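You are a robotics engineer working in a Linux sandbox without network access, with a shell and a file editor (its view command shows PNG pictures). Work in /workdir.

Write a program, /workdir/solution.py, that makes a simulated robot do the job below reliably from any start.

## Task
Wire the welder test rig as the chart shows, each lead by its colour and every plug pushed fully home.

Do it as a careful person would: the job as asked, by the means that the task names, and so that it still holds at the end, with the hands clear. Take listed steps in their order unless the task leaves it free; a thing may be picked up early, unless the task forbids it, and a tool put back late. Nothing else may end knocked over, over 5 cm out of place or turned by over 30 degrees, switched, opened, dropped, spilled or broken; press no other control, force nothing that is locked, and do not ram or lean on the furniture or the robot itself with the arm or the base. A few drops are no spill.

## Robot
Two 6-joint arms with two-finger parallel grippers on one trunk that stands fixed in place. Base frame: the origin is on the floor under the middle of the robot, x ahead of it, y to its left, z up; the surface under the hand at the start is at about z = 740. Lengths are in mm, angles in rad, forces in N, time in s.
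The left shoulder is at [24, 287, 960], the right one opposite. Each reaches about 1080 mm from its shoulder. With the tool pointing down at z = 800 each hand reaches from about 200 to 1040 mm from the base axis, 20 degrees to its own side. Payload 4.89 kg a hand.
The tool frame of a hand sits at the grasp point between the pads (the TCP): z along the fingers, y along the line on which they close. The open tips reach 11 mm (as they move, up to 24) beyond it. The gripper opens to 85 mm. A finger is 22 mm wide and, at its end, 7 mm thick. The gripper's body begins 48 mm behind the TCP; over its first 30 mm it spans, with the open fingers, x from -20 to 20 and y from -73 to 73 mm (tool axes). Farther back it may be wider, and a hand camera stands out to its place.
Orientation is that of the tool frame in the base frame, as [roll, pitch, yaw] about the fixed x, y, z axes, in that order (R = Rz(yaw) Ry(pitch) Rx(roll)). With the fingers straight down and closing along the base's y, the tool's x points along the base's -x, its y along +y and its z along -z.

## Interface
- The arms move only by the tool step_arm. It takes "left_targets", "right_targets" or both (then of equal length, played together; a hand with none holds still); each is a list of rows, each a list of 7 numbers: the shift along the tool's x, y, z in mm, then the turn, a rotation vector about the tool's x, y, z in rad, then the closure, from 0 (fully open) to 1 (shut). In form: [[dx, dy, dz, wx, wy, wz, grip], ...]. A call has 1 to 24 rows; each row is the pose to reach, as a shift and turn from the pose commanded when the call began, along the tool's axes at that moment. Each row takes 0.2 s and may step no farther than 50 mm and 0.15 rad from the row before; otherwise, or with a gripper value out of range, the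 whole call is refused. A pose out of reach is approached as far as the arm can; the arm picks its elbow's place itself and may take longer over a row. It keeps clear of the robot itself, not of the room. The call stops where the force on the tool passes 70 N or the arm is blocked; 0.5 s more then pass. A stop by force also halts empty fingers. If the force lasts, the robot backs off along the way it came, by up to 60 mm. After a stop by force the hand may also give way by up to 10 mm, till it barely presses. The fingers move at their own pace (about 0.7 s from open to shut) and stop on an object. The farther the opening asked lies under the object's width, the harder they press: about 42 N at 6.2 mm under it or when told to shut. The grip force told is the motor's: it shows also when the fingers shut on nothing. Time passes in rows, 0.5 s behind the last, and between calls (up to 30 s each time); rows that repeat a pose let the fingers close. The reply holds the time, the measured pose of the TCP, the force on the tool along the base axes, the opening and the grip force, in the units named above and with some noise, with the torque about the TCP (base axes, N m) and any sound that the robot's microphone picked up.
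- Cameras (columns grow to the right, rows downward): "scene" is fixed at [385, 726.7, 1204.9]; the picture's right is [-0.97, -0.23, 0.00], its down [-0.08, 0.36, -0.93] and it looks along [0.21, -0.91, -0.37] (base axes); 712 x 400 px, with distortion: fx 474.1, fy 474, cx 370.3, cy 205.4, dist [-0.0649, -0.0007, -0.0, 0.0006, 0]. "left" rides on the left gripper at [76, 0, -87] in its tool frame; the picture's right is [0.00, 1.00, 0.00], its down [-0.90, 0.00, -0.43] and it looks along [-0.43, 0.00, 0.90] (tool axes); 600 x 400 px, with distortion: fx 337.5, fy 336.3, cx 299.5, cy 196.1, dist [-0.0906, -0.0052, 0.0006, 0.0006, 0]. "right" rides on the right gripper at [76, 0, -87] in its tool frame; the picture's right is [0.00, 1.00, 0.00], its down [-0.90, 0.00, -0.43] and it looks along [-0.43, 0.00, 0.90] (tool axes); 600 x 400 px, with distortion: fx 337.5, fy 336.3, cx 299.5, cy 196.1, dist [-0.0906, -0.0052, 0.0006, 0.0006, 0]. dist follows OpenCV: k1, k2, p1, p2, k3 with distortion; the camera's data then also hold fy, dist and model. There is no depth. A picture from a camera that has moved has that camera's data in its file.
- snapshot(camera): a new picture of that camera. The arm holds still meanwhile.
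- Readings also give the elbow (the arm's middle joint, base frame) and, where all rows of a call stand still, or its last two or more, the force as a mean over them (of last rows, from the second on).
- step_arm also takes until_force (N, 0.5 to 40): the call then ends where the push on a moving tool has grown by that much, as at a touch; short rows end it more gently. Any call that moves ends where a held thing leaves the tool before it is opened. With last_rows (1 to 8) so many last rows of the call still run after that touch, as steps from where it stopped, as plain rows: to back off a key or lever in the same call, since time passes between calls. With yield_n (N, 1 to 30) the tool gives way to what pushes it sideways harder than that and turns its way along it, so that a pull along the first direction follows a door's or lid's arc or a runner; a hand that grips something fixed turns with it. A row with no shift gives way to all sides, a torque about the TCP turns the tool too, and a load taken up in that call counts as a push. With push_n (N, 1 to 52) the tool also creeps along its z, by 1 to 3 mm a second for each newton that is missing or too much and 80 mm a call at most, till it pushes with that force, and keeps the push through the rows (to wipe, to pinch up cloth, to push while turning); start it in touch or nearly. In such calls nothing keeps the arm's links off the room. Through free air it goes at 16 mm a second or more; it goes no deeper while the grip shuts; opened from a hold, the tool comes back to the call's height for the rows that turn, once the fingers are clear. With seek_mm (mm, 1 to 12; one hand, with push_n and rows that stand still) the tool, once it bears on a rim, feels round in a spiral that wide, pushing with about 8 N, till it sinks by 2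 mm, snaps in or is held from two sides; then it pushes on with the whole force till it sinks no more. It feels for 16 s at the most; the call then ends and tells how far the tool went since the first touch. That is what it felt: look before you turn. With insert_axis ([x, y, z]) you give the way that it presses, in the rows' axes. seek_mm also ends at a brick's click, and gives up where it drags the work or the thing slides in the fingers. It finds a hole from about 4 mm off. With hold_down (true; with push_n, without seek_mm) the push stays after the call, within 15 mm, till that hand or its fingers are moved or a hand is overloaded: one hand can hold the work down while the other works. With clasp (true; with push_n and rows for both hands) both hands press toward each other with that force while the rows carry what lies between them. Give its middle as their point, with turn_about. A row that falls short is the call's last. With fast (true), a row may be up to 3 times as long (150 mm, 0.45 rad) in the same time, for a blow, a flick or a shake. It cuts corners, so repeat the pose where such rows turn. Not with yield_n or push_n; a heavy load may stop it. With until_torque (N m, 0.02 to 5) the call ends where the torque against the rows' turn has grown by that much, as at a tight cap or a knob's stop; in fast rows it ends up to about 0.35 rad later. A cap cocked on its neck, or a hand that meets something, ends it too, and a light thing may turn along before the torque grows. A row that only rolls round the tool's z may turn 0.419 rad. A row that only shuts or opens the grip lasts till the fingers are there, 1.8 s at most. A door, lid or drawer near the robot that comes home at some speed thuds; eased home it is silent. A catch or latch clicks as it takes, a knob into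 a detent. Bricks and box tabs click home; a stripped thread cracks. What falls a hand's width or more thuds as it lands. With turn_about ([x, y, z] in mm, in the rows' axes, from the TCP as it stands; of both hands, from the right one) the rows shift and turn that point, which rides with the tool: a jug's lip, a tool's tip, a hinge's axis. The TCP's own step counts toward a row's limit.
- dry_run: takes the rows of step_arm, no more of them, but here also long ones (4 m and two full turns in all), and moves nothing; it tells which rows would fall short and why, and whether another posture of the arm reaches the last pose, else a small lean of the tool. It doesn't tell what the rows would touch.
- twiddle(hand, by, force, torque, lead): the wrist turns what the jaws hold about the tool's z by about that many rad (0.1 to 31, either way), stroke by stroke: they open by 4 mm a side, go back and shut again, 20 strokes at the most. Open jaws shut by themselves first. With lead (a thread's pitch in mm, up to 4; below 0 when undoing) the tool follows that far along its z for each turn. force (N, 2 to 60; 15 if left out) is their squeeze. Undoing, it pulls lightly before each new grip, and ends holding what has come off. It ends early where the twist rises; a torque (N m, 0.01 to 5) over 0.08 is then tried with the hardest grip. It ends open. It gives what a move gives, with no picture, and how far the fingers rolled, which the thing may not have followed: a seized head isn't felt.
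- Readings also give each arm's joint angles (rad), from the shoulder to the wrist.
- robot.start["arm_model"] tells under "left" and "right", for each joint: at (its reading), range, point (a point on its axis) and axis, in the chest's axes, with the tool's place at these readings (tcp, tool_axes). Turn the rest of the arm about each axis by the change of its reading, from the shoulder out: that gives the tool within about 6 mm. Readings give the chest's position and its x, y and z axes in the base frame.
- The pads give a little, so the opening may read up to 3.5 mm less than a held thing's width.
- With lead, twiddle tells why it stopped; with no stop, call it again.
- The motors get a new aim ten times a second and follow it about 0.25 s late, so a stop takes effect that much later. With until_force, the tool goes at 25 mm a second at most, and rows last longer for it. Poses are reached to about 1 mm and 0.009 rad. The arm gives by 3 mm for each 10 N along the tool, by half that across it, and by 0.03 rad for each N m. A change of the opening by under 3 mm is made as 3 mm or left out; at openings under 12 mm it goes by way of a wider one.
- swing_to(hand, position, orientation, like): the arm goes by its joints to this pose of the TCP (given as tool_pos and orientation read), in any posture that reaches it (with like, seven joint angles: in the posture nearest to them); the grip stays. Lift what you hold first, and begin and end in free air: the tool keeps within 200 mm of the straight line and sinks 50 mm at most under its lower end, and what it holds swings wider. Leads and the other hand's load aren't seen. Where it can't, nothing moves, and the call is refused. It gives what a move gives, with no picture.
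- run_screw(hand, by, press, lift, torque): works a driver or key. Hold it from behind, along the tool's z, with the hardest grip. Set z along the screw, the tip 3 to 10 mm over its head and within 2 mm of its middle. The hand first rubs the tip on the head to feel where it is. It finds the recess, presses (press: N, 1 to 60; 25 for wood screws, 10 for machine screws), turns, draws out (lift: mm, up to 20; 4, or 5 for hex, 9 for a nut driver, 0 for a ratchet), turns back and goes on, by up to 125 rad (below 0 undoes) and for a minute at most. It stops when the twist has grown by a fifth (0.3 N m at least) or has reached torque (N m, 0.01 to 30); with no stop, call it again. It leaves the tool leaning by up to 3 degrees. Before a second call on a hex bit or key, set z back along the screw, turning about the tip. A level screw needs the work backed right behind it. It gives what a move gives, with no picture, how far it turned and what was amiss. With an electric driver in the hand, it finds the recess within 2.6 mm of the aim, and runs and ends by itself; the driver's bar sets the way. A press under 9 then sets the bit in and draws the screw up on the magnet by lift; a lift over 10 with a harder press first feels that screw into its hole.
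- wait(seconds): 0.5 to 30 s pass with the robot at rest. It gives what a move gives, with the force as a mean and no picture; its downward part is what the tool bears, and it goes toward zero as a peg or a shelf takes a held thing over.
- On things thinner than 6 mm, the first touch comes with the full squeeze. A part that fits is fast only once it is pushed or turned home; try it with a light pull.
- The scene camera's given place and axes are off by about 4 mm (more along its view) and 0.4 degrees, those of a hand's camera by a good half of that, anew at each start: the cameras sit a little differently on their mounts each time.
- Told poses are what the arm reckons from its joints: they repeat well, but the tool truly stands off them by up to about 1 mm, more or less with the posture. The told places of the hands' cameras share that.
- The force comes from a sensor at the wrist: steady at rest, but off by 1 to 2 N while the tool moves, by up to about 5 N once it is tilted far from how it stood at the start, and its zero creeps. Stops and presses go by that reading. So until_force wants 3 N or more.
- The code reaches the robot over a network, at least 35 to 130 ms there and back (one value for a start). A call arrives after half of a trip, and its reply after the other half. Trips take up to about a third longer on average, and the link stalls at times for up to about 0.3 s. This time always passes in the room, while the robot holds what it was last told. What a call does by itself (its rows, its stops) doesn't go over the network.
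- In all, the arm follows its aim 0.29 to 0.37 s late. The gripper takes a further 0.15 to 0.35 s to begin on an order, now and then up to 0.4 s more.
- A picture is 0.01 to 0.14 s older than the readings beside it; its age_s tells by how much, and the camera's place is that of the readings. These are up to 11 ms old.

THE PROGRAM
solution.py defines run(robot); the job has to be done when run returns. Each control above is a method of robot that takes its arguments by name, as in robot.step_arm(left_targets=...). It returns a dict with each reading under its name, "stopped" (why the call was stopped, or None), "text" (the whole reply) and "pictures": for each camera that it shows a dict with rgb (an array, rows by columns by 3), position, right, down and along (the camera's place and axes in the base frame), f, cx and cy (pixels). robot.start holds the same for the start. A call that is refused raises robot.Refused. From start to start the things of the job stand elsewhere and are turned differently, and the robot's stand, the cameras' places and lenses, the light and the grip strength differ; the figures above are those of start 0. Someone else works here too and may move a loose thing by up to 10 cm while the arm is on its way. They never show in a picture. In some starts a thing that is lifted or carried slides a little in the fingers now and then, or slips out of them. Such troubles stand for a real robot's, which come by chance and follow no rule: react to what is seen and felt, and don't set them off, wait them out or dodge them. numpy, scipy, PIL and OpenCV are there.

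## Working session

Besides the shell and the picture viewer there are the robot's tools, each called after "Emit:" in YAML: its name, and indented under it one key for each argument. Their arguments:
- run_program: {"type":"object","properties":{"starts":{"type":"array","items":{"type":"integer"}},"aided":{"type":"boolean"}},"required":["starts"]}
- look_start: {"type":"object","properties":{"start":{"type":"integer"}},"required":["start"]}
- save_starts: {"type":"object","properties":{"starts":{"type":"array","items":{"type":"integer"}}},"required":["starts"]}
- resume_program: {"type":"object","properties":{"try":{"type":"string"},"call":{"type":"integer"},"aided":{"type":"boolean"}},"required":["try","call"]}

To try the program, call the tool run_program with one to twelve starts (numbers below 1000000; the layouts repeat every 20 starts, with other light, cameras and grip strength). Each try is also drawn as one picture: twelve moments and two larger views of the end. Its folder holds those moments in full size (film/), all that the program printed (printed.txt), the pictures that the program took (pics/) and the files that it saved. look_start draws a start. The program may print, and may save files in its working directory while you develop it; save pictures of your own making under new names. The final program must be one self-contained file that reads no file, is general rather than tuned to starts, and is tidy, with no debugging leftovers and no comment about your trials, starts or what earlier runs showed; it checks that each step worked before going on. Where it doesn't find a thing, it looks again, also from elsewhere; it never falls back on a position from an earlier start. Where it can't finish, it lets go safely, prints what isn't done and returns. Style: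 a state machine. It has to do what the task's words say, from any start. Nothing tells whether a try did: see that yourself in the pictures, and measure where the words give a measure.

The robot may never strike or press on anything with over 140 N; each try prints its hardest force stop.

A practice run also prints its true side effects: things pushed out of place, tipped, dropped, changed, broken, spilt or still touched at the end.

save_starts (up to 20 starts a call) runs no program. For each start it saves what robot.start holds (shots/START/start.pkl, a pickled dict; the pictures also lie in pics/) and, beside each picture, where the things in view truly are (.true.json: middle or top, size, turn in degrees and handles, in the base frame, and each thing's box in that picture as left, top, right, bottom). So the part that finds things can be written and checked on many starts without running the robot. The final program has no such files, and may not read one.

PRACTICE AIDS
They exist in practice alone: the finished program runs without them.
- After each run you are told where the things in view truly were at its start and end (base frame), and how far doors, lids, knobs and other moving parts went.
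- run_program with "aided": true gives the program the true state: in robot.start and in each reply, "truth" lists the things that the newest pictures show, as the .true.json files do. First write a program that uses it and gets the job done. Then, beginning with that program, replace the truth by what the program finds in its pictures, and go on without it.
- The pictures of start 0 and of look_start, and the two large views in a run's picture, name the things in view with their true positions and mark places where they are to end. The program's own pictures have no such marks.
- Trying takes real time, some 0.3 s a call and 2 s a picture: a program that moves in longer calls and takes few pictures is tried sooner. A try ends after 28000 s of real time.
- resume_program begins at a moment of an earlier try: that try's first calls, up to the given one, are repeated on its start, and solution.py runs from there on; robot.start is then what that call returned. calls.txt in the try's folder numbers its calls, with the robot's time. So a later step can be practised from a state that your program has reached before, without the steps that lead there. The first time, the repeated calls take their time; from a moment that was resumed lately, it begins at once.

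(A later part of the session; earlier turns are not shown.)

Emit:
run_program:
  starts: [3000,3121,3242,3363,3484,3605,3726,3847,3968,4089]

```text
start 3000: the program ran to its end; ended at 685 s after 468 calls; force stops 0; side effects: none; picture: runs/016_start3000/film.png
truly, at the start (base frame, mm): red test lead middle [516.0, 72.0, 743.0]; red test plug middle [626.0, 107.0, 747.0], turned -94.0 degrees; red test plug middle [621.0, 21.0, 747.0], turned -94.0 degrees; blue test lead middle [442.0, 167.0, 743.0]; blue test plug middle [556.0, 140.0, 747.0], turned -125.0 degrees; blue test plug middle [506.0, 70.0, 748.0], turned -125.0 degrees; green test lead middle [412.0, -265.0, 742.0]; green test plug middle [517.0, -216.0, 747.0], turned -87.0 degrees; green test plug middle [522.0, -301.0, 747.0], turned -87.0 degrees; white test lead middle [550.0, -34.0, 745.0]; white test plug middle [666.0, -21.0, 747.0], turned -109.0 degrees; white test plug middle [638.0, -103.0, 747.0], turned -109.0 degrees; yellow test lead middle [445.0, -115.0, 743.0]; yellow test plug middle [555.0, -77.0, 747.0], turned -93.0 degrees; yellow test plug middle [551.0, -163.0, 747.0], turned -93.0 degrees; cotton wiping cloth middle [623.0, -673.0, 758.0], its own corners [[577.0, -669.0, 741.0], [630.0, -783.0, 756.0], [565.0, -712.0, 777.0], [698.0, -547.0, 743.0]], 22% lying open
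truly, at the end (base frame, mm): red test lead middle [588.0, 85.0, 764.0]; red test plug middle [682.0, 193.0, 782.0], turned -90.0 degrees; red test plug middle [681.0, -25.0, 782.0], turned -90.0 degrees; blue test lead middle [577.0, 81.0, 761.0]; blue test plug middle [681.0, 137.0, 782.0], turned -90.0 degrees; blue test plug middle [681.0, 20.0, 782.0], turned -90.0 degrees; green test lead middle [588.0, -264.0, 760.0]; green test plug middle [681.0, -160.0, 782.0], turned -90.0 degrees; green test plug middle [681.0, -370.0, 782.0], turned -90.0 degrees; white test lead middle [585.0, -167.0, 762.0]; white test plug middle [681.0, -70.0, 782.0], turned -90.0 degrees; white test plug middle [681.0, -260.0, 782.0], turned -90.0 degrees; yellow test lead middle [586.0, -216.0, 761.0]; yellow test plug middle [681.0, -115.0, 782.0], turned -90.0 degrees; yellow test plug middle [681.0, -315.0, 782.0], turned -90.0 degrees; cotton wiping cloth middle [623.0, -673.0, 758.0], its own corners [[577.0, -669.0, 741.0], [630.0, -783.0, 756.0], [565.0, -712.0, 777.0], [698.0, -547.0, 743.0]], 22% lying open
Chart: L red, N blue, 1 blue, 2 red, 3 white, 4 yellow, 5 green, PROBE white, FLASH yellow, EARTH green
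A green plug is in 5.
A green plug is in EARTH.
A yellow plug is in FLASH.
A white plug is in PROBE.
A yellow plug is in 4.
A red plug is in L.
A red plug is in 2.
A white plug is in 3.
A blue plug is in N.
A blue plug is in 1.
The rig is wired as the chart shows.

start 3121: the program ran to its end; ended at 761 s after 485 calls; force stops 0; side effects: none; picture: runs/016_start3121/film.png
truly, at the start (base frame, mm): red test lead middle [510.0, 48.0, 743.0]; red test plug middle [613.0, 102.0, 747.0], turned -84.0 degrees; red test plug middle [622.0, 16.0, 747.0], turned -84.0 degrees; blue test lead middle [541.0, 214.0, 743.0]; blue test plug middle [638.0, 279.0, 747.0], turned -78.0 degrees; blue test plug middle [656.0, 195.0, 747.0], turned -78.0 degrees; green test lead middle [454.0, -290.0, 741.0]; green test plug middle [552.0, -227.0, 747.0], turned -79.0 degrees; green test plug middle [568.0, -310.0, 747.0], turned -79.0 degrees; white test lead middle [586.0, -92.0, 743.0]; white test plug middle [691.0, -42.0, 747.0], turned -87.0 degrees; white test plug middle [696.0, -128.0, 747.0], turned -87.0 degrees; yellow test lead middle [479.0, -118.0, 743.0]; yellow test plug middle [583.0, -66.0, 748.0], turned -86.0 degrees; yellow test plug middle [590.0, -152.0, 747.0], turned -85.0 degrees
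truly, at the end (base frame, mm): red test lead middle [639.0, 84.0, 761.0]; red test plug middle [731.0, 193.0, 782.0], turned -90.0 degrees; red test plug middle [731.0, -25.0, 781.0], turned -90.0 degrees; blue test lead middle [627.0, 78.0, 761.0]; blue test plug middle [731.0, 137.0, 782.0], turned -90.0 degrees; blue test plug middle [731.0, 20.0, 782.0], turned -90.0 degrees; green test lead middle [638.0, -265.0, 760.0]; green test plug middle [731.0, -160.0, 782.0], turned -90.0 degrees; green test plug middle [731.0, -370.0, 782.0], turned -90.0 degrees; white test lead middle [635.0, -165.0, 761.0]; white test plug middle [731.0, -70.0, 782.0], turned -90.0 degrees; white test plug middle [731.0, -260.0, 782.0], turned -90.0 degrees; yellow test lead middle [635.0, -215.0, 763.0]; yellow test plug middle [731.0, -115.0, 782.0], turned -90.0 degrees; yellow test plug middle [731.0, -315.0, 782.0], turned -90.0 degrees; cotton wiping cloth middle [673.0, -673.0, 758.0], its own corners [[627.0, -669.0, 741.0], [680.0, -783.0, 756.0], [615.0, -712.0, 777.0], [748.0, -547.0, 743.0]], 22% lying open
Chart: L red, N blue, 1 blue, 2 red, 3 white, 4 yellow, 5 green, PROBE white, FLASH yellow, EARTH green
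A red plug is in L.
A green plug is in EARTH.
A green plug is in 5.
A yellow plug is in FLASH.
A white plug is in PROBE.
A yellow plug is in 4.
A white plug is in 3.
A red plug is in 2.
A blue plug is in 1.
A blue plug is in N.
The rig is wired as the chart shows.

start 3242: the program ran to its end; ended at 976 s after 597 calls; force stops 0; side effects: none; picture: runs/016_start3242/film.png
truly, at the start (base frame, mm): red test lead middle [419.0, -78.0, 743.0]; red test plug middle [528.0, -41.0, 748.0], turned -94.0 degrees; red test plug middle [526.0, -127.0, 747.0], turned -94.0 degrees; blue test lead middle [515.0, 214.0, 743.0]; blue test plug middle [631.0, 204.0, 747.0], turned -117.0 degrees; blue test plug middle [592.0, 127.0, 747.0], turned -117.0 degrees; green test lead middle [525.0, -459.0, 743.0]; green test plug middle [619.0, -390.0, 747.0], turned -76.0 degrees; green test plug middle [640.0, -473.0, 747.0], turned -76.0 degrees; white test lead middle [517.0, -49.0, 743.0]; white test plug middle [629.0, -17.0, 747.0], turned -96.0 degrees; white test plug middle [620.0, -102.0, 747.0], turned -96.0 degrees; yellow test lead middle [501.0, -251.0, 743.0]; yellow test plug middle [606.0, -202.0, 747.0], turned -87.0 degrees; yellow test plug middle [612.0, -287.0, 747.0], turned -87.0 degrees; cotton wiping cloth middle [623.0, -723.0, 758.0], its own corners [[577.0, -719.0, 741.0], [630.0, -833.0, 756.0], [565.0, -762.0, 777.0], [698.0, -597.0, 743.0]], 22% lying open
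truly, at the end (base frame, mm): red test lead middle [591.0, 37.0, 766.0]; red test plug middle [681.0, -75.0, 782.0], turned -91.0 degrees; red test plug middle [681.0, 143.0, 782.0], turned -90.0 degrees; blue test lead middle [583.0, 45.0, 763.0]; blue test plug middle [681.0, 87.0, 782.0], turned -90.0 degrees; blue test plug middle [681.0, -30.0, 782.0], turned -90.0 degrees; green test lead middle [587.0, -314.0, 763.0]; green test plug middle [681.0, -210.0, 782.0], turned -90.0 degrees; green test plug middle [681.0, -420.0, 782.0], turned -91.0 degrees; white test lead middle [584.0, -214.0, 762.0]; white test plug middle [681.0, -120.0, 782.0], turned -90.0 degrees; white test plug middle [681.0, -310.0, 782.0], turned -90.0 degrees; yellow test lead middle [586.0, -265.0, 761.0]; yellow test plug middle [681.0, -165.0, 782.0], turned -90.0 degrees; yellow test plug middle [681.0, -365.0, 782.0], turned -90.0 degrees; cotton wiping cloth middle [623.0, -723.0, 758.0], its own corners [[577.0, -719.0, 741.0], [630.0, -833.0, 756.0], [565.0, -762.0, 777.0], [698.0, -597.0, 743.0]], 22% lying open
Chart: L red, N blue, 1 blue, 2 red, 3 white, 4 yellow, 5 green, PROBE white, FLASH yellow, EARTH green
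A yellow plug is in 4.
A green plug is in 5.
A yellow plug is in FLASH.
A green plug is in EARTH.
A white plug is in PROBE.
A white plug is in 3.
A blue plug is in 1.
A blue plug is in N.
A red plug is in 2.
A red plug is in L.
The rig is wired as the chart shows.

start 3363: the program ran to its end; ended at 771 s after 505 calls; force stops 0; side effects: none; picture: runs/016_start3363/film.png
truly, at the start (base frame, mm): red test lead middle [556.0, -15.0, 743.0]; red test plug middle [669.0, 12.0, 747.0], turned -98.0 degrees; red test plug middle [657.0, -72.0, 747.0], turned -98.0 degrees; blue test lead middle [611.0, 91.0, 743.0]; blue test plug middle [705.0, 159.0, 747.0], turned -76.0 degrees; blue test plug middle [726.0, 76.0, 747.0], turned -76.0 degrees; green test lead middle [547.0, -348.0, 743.0]; green test plug middle [637.0, -274.0, 747.0], turned -72.0 degrees; green test plug middle [663.0, -356.0, 747.0], turned -72.0 degrees; white test lead middle [639.0, -31.0, 746.0]; white test plug middle [743.0, 16.0, 747.0], turned -89.0 degrees; white test plug middle [745.0, -70.0, 747.0], turned -89.0 degrees; yellow test lead middle [608.0, -176.0, 743.0]; yellow test plug middle [720.0, -143.0, 747.0], turned -95.0 degrees; yellow test plug middle [712.0, -229.0, 747.0], turned -95.0 degrees
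truly, at the end (base frame, mm): red test lead middle [688.0, 85.0, 767.0]; red test plug middle [782.0, 193.0, 782.0], turned -90.0 degrees; red test plug middle [781.0, -25.0, 782.0], turned -90.0 degrees; blue test lead middle [677.0, 79.0, 761.0]; blue test plug middle [782.0, 137.0, 782.0], turned -90.0 degrees; blue test plug middle [781.0, 20.0, 782.0], turned -90.0 degrees; green test lead middle [687.0, -265.0, 763.0]; green test plug middle [781.0, -160.0, 782.0], turned -90.0 degrees; green test plug middle [781.0, -370.0, 782.0], turned -90.0 degrees; white test lead middle [685.0, -165.0, 765.0]; white test plug middle [781.0, -70.0, 782.0], turned -90.0 degrees; white test plug middle [781.0, -260.0, 782.0], turned -90.0 degrees; yellow test lead middle [686.0, -214.0, 760.0]; yellow test plug middle [781.0, -115.0, 782.0], turned -90.0 degrees; yellow test plug middle [781.0, -315.0, 782.0], turned -90.0 degrees
Chart: L red, N blue, 1 blue, 2 red, 3 white, 4 yellow, 5 green, PROBE white, FLASH yellow, EARTH green
A yellow plug is in 4.
A green plug is in EARTH.
A green plug is in 5.
A yellow plug is in FLASH.
A blue plug is in N.
A white plug is in PROBE.
A blue plug is in 1.
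A white plug is in 3.
A red plug is in L.
A red plug is in 2.
The rig is wired as the chart shows.

start 3484: the program ran to its end; ended at 921 s after 580 calls; force stops 0; side effects: none; picture: runs/016_start3484/film.png
truly, at the start (base frame, mm): red test lead middle [579.0, 71.0, 743.0]; red test plug middle [701.0, 86.0, 747.0], turned -100.0 degrees; red test plug middle [666.0, 0.0, 748.0], turned -104.0 degrees; blue test lead middle [662.0, 298.0, 743.0]; blue test plug middle [777.0, 282.0, 747.0], turned -120.0 degrees; blue test plug middle [734.0, 207.0, 747.0], turned -120.0 degrees; green test lead middle [588.0, -233.0, 743.0]; green test plug middle [693.0, -182.0, 747.0], turned -86.0 degrees; green test plug middle [699.0, -268.0, 747.0], turned -86.0 degrees; white test lead middle [658.0, 19.0, 743.0]; white test plug middle [774.0, 26.0, 747.0], turned -109.0 degrees; white test plug middle [748.0, -56.0, 747.0], turned -107.0 degrees; yellow test lead middle [677.0, -146.0, 744.0]; yellow test plug middle [791.0, -106.0, 747.0], turned -98.0 degrees; yellow test plug middle [779.0, -191.0, 747.0], turned -98.0 degrees
truly, at the end (base frame, mm): red test lead middle [739.0, 135.0, 767.0]; red test plug middle [832.0, 243.0, 782.0], turned -90.0 degrees; red test plug middle [831.0, 25.0, 782.0], turned -90.0 degrees; blue test lead middle [727.0, 128.0, 761.0]; blue test plug middle [831.0, 187.0, 782.0], turned -90.0 degrees; blue test plug middle [831.0, 70.0, 782.0], turned -90.0 degrees; green test lead middle [746.0, -199.0, 770.0]; green test plug middle [831.0, -110.0, 782.0], turned -89.0 degrees; green test plug middle [831.0, -320.0, 782.0], turned -91.0 degrees; white test lead middle [734.0, -115.0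, 761.0]; white test plug middle [831.0, -20.0, 782.0], turned -90.0 degrees; white test plug middle [831.0, -210.0, 782.0], turned -90.0 degrees; yellow test lead middle [736.0, -168.0, 767.0]; yellow test plug middle [831.0, -65.0, 782.0], turned -90.0 degrees; yellow test plug middle [831.0, -265.0, 782.0], turned -91.0 degrees
Chart: L red, N blue, 1 blue, 2 red, 3 white, 4 yellow, 5 green, PROBE white, FLASH yellow, EARTH green
A green plug is in EARTH.
A blue plug is in 1.
A blue plug is in N.
A green plug is in 5.
A yellow plug is in FLASH.
A white plug is in PROBE.
A white plug is in 3.
A red plug is in 2.
A red plug is in L.
A yellow plug is in 4.
The rig is wired as the chart shows.

start 3605: the program ran to its end; ended at 759 s after 485 calls; force stops 0; side effects: none; picture: runs/016_start3605/film.png
truly, at the start (base frame, mm): red test lead middle [656.0, 26.0, 743.0]; red test plug middle [766.0, 65.0, 747.0], turned -92.0 degrees; red test plug middle [763.0, -21.0, 747.0], turned -92.0 degrees; blue test lead middle [637.0, 298.0, 743.0]; blue test plug middle [753.0, 305.0, 747.0], turned -108.0 degrees; blue test plug middle [727.0, 223.0, 747.0], turned -108.0 degrees; green test lead middle [576.0, -305.0, 743.0]; green test plug middle [685.0, -300.0, 747.0], turned -107.0 degrees; green test plug middle [675.0, -369.0, 747.0], turned -108.0 degrees; white test lead middle [586.0, -66.0, 744.0]; white test plug middle [676.0, 8.0, 748.0], turned -72.0 degrees; white test plug middle [702.0, -74.0, 747.0], turned -73.0 degrees; yellow test lead middle [622.0, -178.0, 743.0]; yellow test plug middle [726.0, -151.0, 747.0], turned -99.0 degrees; yellow test plug middle [732.0, -232.0, 747.0], turned -100.0 degrees
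truly, at the end (base frame, mm): red test lead middle [690.0, 134.0, 761.0]; red test plug middle [782.0, 243.0, 782.0], turned -90.0 degrees; red test plug middle [781.0, 25.0, 782.0], turned -90.0 degrees; blue test lead middle [677.0, 127.0, 761.0]; blue test plug middle [781.0, 187.0, 782.0], turned -89.0 degrees; blue test plug middle [781.0, 70.0, 782.0], turned -90.0 degrees; green test lead middle [687.0, -214.0, 764.0]; green test plug middle [781.0, -110.0, 782.0], turned -90.0 degrees; green test plug middle [781.0, -320.0, 782.0], turned -90.0 degrees; white test lead middle [684.0, -116.0, 761.0]; white test plug middle [781.0, -20.0, 782.0], turned -90.0 degrees; yellow test lead middle [686.0, -166.0, 761.0]; yellow test plug middle [781.0, -65.0, 782.0], turned -90.0 degrees; yellow test plug middle [781.0, -265.0, 782.0], turned -90.0 degrees; cotton wiping cloth middle [723.0, -623.0, 758.0], its own corners [[677.0, -619.0, 741.0], [730.0, -733.0, 756.0], [665.0, -662.0, 777.0], [798.0, -497.0, 743.0]], 22% lying open
Chart: L red, N blue, 1 blue, 2 red, 3 white, 4 yellow, 5 green, PROBE white, FLASH yellow, EARTH green
A yellow plug is in FLASH.
A red plug is in L.
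A white plug is in PROBE.
A yellow plug is in 4.
A green plug is in 5.
A green plug is in EARTH.
A white plug is in 3.
A red plug is in 2.
A blue plug is in 1.
A blue plug is in N.
The rig is wired as the chart shows.

start 3726: the program ran to its end; ended at 762 s after 490 calls; force stops 0; side effects: none; picture: runs/016_start3726/film.png
truly, at the start (base frame, mm): red test lead middle [566.0, 133.0, 743.0]; red test plug middle [654.0, 209.0, 747.0], turned -71.0 degrees; red test plug middle [682.0, 127.0, 747.0], turned -71.0 degrees; blue test lead middle [519.0, 304.0, 743.0]; blue test plug middle [630.0, 339.0, 747.0], turned -94.0 degrees; blue test plug middle [624.0, 253.0, 747.0], turned -94.0 degrees; green test lead middle [541.0, -301.0, 743.0]; green test plug middle [636.0, -233.0, 747.0], turned -76.0 degrees; green test plug middle [656.0, -316.0, 747.0], turned -76.0 degrees; white test lead middle [514.0, 31.0, 744.0]; white test plug middle [620.0, 79.0, 747.0], turned -87.0 degrees; white test plug middle [624.0, -7.0, 747.0], turned -88.0 degrees; yellow test lead middle [510.0, -10.0, 743.0]; yellow test plug middle [620.0, 28.0, 747.0], turned -93.0 degrees; yellow test plug middle [615.0, -58.0, 747.0], turned -93.0 degrees
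truly, at the end (base frame, mm): red test lead middle [640.0, 185.0, 761.0]; red test plug middle [732.0, 293.0, 782.0], turned -90.0 degrees; red test plug middle [731.0, 75.0, 782.0], turned -90.0 degrees; blue test lead middle [627.0, 178.0, 761.0]; blue test plug middle [731.0, 237.0, 782.0], turned -90.0 degrees; blue test plug middle [732.0, 120.0, 782.0], turned -90.0 degrees; green test lead middle [637.0, -164.0, 763.0]; green test plug middle [731.0, -60.0, 782.0], turned -90.0 degrees; green test plug middle [731.0, -270.0, 782.0], turned -90.0 degrees; white test lead middle [634.0, -66.0, 763.0]; white test plug middle [731.0, 30.0, 782.0], turned -90.0 degrees; white test plug middle [731.0, -160.0, 782.0], turned -90.0 degrees; yellow test lead middle [636.0, -115.0, 760.0]; yellow test plug middle [731.0, -15.0, 782.0], turned -90.0 degrees; yellow test plug middle [731.0, -215.0, 782.0], turned -90.0 degrees; cotton wiping cloth middle [673.0, -573.0, 758.0], its own corners [[627.0, -569.0, 741.0], [680.0, -683.0, 756.0], [615.0, -612.0, 777.0], [748.0, -447.0, 743.0]], 22% lying open
Chart: L red, N blue, 1 blue, 2 red, 3 white, 4 yellow, 5 green, PROBE white, FLASH yellow, EARTH green
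A red plug is in L.
A yellow plug is in FLASH.
A green plug is in 5.
A green plug is in EARTH.
A white plug is in PROBE.
A red plug is in 2.
A yellow plug is in 4.
A white plug is in 3.
A blue plug is in 1.
A blue plug is in N.
The rig is wired as the chart shows.

start 3847: the program ran to its end; ended at 822 s after 529 calls; force stops 0; side effects: none; picture: runs/016_start3847/film.png
truly, at the start (base frame, mm): red test lead middle [673.0, 98.0, 743.0]; red test plug middle [774.0, 157.0, 747.0], turned -81.0 degrees; red test plug middle [786.0, 72.0, 747.0], turned -81.0 degrees; blue test lead middle [556.0, 126.0, 741.0]; blue test plug middle [654.0, 188.0, 747.0], turned -79.0 degrees; blue test plug middle [670.0, 104.0, 748.0], turned -79.0 degrees; green test lead middle [597.0, -154.0, 744.0]; green test plug middle [710.0, -157.0, 747.0], turned -113.0 degrees; green test plug middle [684.0, -234.0, 747.0], turned -113.0 degrees; white test lead middle [696.0, -2.0, 743.0]; white test plug middle [807.0, 34.0, 747.0], turned -94.0 degrees; white test plug middle [800.0, -52.0, 747.0], turned -94.0 degrees; yellow test lead middle [660.0, -155.0, 743.0]; yellow test plug middle [768.0, -112.0, 747.0], turned -90.0 degrees; yellow test plug middle [768.0, -198.0, 747.0], turned -90.0 degrees
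truly, at the end (base frame, mm): red test lead middle [740.0, 135.0, 761.0]; red test plug middle [831.0, 243.0, 782.0], turned -90.0 degrees; red test plug middle [831.0, 25.0, 782.0], turned -90.0 degrees; blue test lead middle [727.0, 128.0, 761.0]; blue test plug middle [831.0, 187.0, 782.0], turned -91.0 degrees; blue test plug middle [832.0, 70.0, 782.0], turned -90.0 degrees; green test lead middle [737.0, -213.0, 762.0]; green test plug middle [831.0, -110.0, 782.0], turned -89.0 degrees; green test plug middle [831.0, -320.0, 782.0], turned -91.0 degrees; white test lead middle [735.0, -113.0, 762.0]; white test plug middle [831.0, -20.0, 782.0], turned -90.0 degrees; white test plug middle [831.0, -210.0, 782.0], turned -90.0 degrees; yellow test lead middle [737.0, -159.0, 763.0]; yellow test plug middle [831.0, -65.0, 782.0], turned -90.0 degrees; yellow test plug middle [831.0, -265.0, 782.0], turned -91.0 degrees
Chart: L red, N blue, 1 blue, 2 red, 3 white, 4 yellow, 5 green, PROBE white, FLASH yellow, EARTH green
A green plug is in 5.
A green plug is in EARTH.
A yellow plug is in FLASH.
A white plug is in PROBE.
A white plug is in 3.
A red plug is in L.
A red plug is in 2.
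A blue plug slipped out of the fingers.
A blue plug is in 1.
A blue plug is in N.
A yellow plug is in 4.
The rig is wired as the chart shows.

start 3968: the program ran to its end; ended at 724 s after 459 calls; force stops 0; side effects: none; picture: runs/016_start3968/film.png
truly, at the start (base frame, mm): red test lead middle [700.0, -67.0, 743.0]; red test plug middle [781.0, 14.0, 747.0], turned -66.0 degrees; red test plug middle [817.0, -63.0, 747.0], turned -67.0 degrees; blue test lead middle [664.0, 254.0, 743.0]; blue test plug middle [775.0, 221.0, 747.0], turned -129.0 degrees; blue test plug middle [721.0, 153.0, 747.0], turned -129.0 degrees; green test lead middle [722.0, -369.0, 743.0]; green test plug middle [823.0, -310.0, 747.0], turned -81.0 degrees; green test plug middle [835.0, -395.0, 747.0], turned -81.0 degrees; white test lead middle [705.0, -74.0, 744.0]; white test plug middle [818.0, -25.0, 747.0], turned -85.0 degrees; white test plug middle [807.0, -113.0, 747.0], turned -87.0 degrees; yellow test lead middle [674.0, -253.0, 743.0]; yellow test plug middle [744.0, -160.0, 747.0], turned -58.0 degrees; yellow test plug middle [789.0, -234.0, 747.0], turned -58.0 degrees
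truly, at the end (base frame, mm): red test lead middle [790.0, 84.0, 761.0]; red test plug middle [881.0, 193.0, 782.0], turned -90.0 degrees; red test plug middle [881.0, -25.0, 782.0], turned -90.0 degrees; blue test lead middle [777.0, 78.0, 761.0]; blue test plug middle [881.0, 137.0, 782.0], turned -90.0 degrees; blue test plug middle [881.0, 20.0, 782.0], turned -90.0 degrees; green test lead middle [787.0, -264.0, 762.0]; green test plug middle [881.0, -160.0, 782.0], turned -90.0 degrees; green test plug middle [881.0, -370.0, 782.0], turned -90.0 degrees; white test lead middle [784.0, -166.0, 762.0]; white test plug middle [881.0, -70.0, 782.0], turned -90.0 degrees; white test plug middle [881.0, -260.0, 782.0], turned -90.0 degrees; yellow test lead middle [786.0, -215.0, 761.0]; yellow test plug middle [881.0, -115.0, 782.0], turned -90.0 degrees; yellow test plug middle [881.0, -315.0, 782.0], turned -90.0 degrees
Chart: L red, N blue, 1 blue, 2 red, 3 white, 4 yellow, 5 green, PROBE white, FLASH yellow, EARTH green
A red plug is in L.
A yellow plug is in 4.
A green plug is in 5.
A yellow plug is in FLASH.
A green plug is in EARTH.
A blue plug is in 1.
A blue plug is in N.
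A white plug is in PROBE.
A white plug is in 3.
A red plug is in 2.
The rig is wired as the chart shows.

start 4089: the program ran to its end; ended at 698 s after 456 calls; force stops 0; side effects: none; picture: runs/016_start4089/film.png
truly, at the start (base frame, mm): red test lead middle [553.0, 195.0, 743.0]; red test plug middle [668.0, 212.0, 747.0], turned -103.0 degrees; red test plug middle [649.0, 128.0, 747.0], turned -103.0 degrees; blue test lead middle [500.0, 308.0, 743.0]; blue test plug middle [610.0, 343.0, 747.0], turned -94.0 degrees; blue test plug middle [604.0, 258.0, 747.0], turned -94.0 degrees; green test lead middle [577.0, -254.0, 743.0]; green test plug middle [691.0, -233.0, 747.0], turned -101.0 degrees; green test plug middle [674.0, -317.0, 747.0], turned -101.0 degrees; white test lead middle [558.0, 49.0, 743.0]; white test plug middle [669.0, 85.0, 747.0], turned -94.0 degrees; white test plug middle [663.0, -1.0, 747.0], turned -94.0 degrees; yellow test lead middle [572.0, -74.0, 743.0]; yellow test plug middle [688.0, -90.0, 747.0], turned -119.0 degrees; yellow test plug middle [645.0, -165.0, 747.0], turned -119.0 degrees; ribbed handle middle [790.0, 660.0, 786.0], turned -90.0 degrees
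truly, at the end (base frame, mm): red test lead middle [640.0, 183.0, 761.0]; red test plug middle [732.0, 293.0, 782.0], turned -90.0 degrees; red test plug middle [731.0, 75.0, 782.0], turned -90.0 degrees; blue test lead middle [627.0, 177.0, 761.0]; blue test plug middle [732.0, 237.0, 782.0], turned -90.0 degrees; blue test plug middle [732.0, 120.0, 782.0], turned -90.0 degrees; green test lead middle [637.0, -164.0, 763.0]; green test plug middle [731.0, -60.0, 782.0], turned -90.0 degrees; green test plug middle [731.0, -270.0, 782.0], turned -90.0 degrees; white test lead middle [634.0, -66.0, 762.0]; white test plug middle [731.0, 30.0, 782.0], turned -90.0 degrees; white test plug middle [731.0, -160.0, 782.0], turned -90.0 degrees; yellow test lead middle [636.0, -114.0, 760.0]; yellow test plug middle [731.0, -15.0, 782.0], turned -90.0 degrees; yellow test plug middle [731.0, -215.0, 782.0], turned -90.0 degrees; cotton wiping cloth middle [673.0, -573.0, 758.0], its own corners [[627.0, -569.0, 741.0], [680.0, -683.0, 756.0], [615.0, -612.0, 777.0], [748.0, -447.0, 743.0]], 22% lying open
Chart: L red, N blue, 1 blue, 2 red, 3 white, 4 yellow, 5 green, PROBE white, FLASH yellow, EARTH green
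A yellow plug is in 4.
A green plug is in 5.
A yellow plug is in FLASH.
A green plug is in EARTH.
A white plug is in PROBE.
A white plug is in 3.
A red plug is in 2.
A red plug is in L.
A blue plug is in 1.
A blue plug is in N.
The rig is wired as the chart shows.
```

```bash
cd /workdir; ls runs/016_start3605/ runs/016_start3605/pics | tail -40; tail -20 runs/016_start3605/printed.txt; diff solution.py dev_v6/solution_final.py && echo same; wc solution.py
```

```text
435_left.json
435_left.png
437_right.json
437_right.png
440_left.json
440_left.png
442_left.json
442_left.png
444_left.json
444_left.png
446_left.json
446_left.png
458_left.json
458_left.png
477_left.json
477_left.png
479_left.json
479_left.png
481_right.json
481_right.png
484_left.json
484_left.png
488_left.json
488_left.png
490_left.json
490_left.png
492_left.json
492_left.png
504_left.json
504_left.png
523_left.json
523_left.png
527_left.json
527_left.png
529_left.json
529_left.png
532_right.json
532_right.png
534_right.json
534_right.png
Chart: L red, N blue, 1 blue, 2 red, 3 white, 4 yellow, 5 green, PROBE white, FLASH yellow, EARTH green
A yellow plug is in FLASH.
A red plug is in L.
A white plug is in PROBE.
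A yellow plug is in 4.
A green plug is in 5.
A green plug is in EARTH.
A white plug is in 3.
A red plug is in 2.
A blue plug is in 1.
A blue plug is in N.
The rig is wired as the chart shows.
same
 1574  8669 73539 solution.py
```

View /workdir/runs/016_start3605/pics/534_right.png

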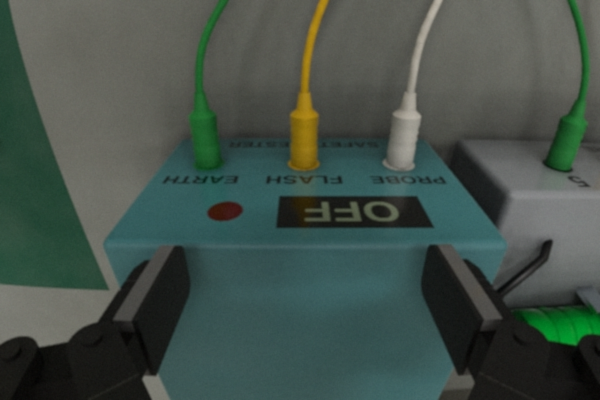

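```bash
cd /workdir; ls runs/016_start3605/ runs/016_start3605/film; tail -15 runs/016_start3605/calls.txt
```

```text
runs/016_start3605/:
calls.txt
film
film.png
pics
printed.txt
solution.py

runs/016_start3605/film:
00_0s.png
01_28s.png
02_69s.png
03_92s.png
04_133s.png
05_174s.png
06_251s.png
07_311s.png
08_433s.png
09_538s.png
10_698s.png
11_759s.png
471 734.6 s step_arm
472 737.6 s step_arm
473 737.7 s snapshot
474 738.8 s step_arm
475 740.6 s step_arm
476 741.8 s step_arm
477 741.9 s snapshot
478 744.1 s step_arm
479 744.2 s snapshot
480 748.4 s step_arm
481 752.4 s step_arm
482 752.5 s snapshot
483 755.1 s step_arm
484 755.2 s snapshot
485 758.9 s step_arm
```

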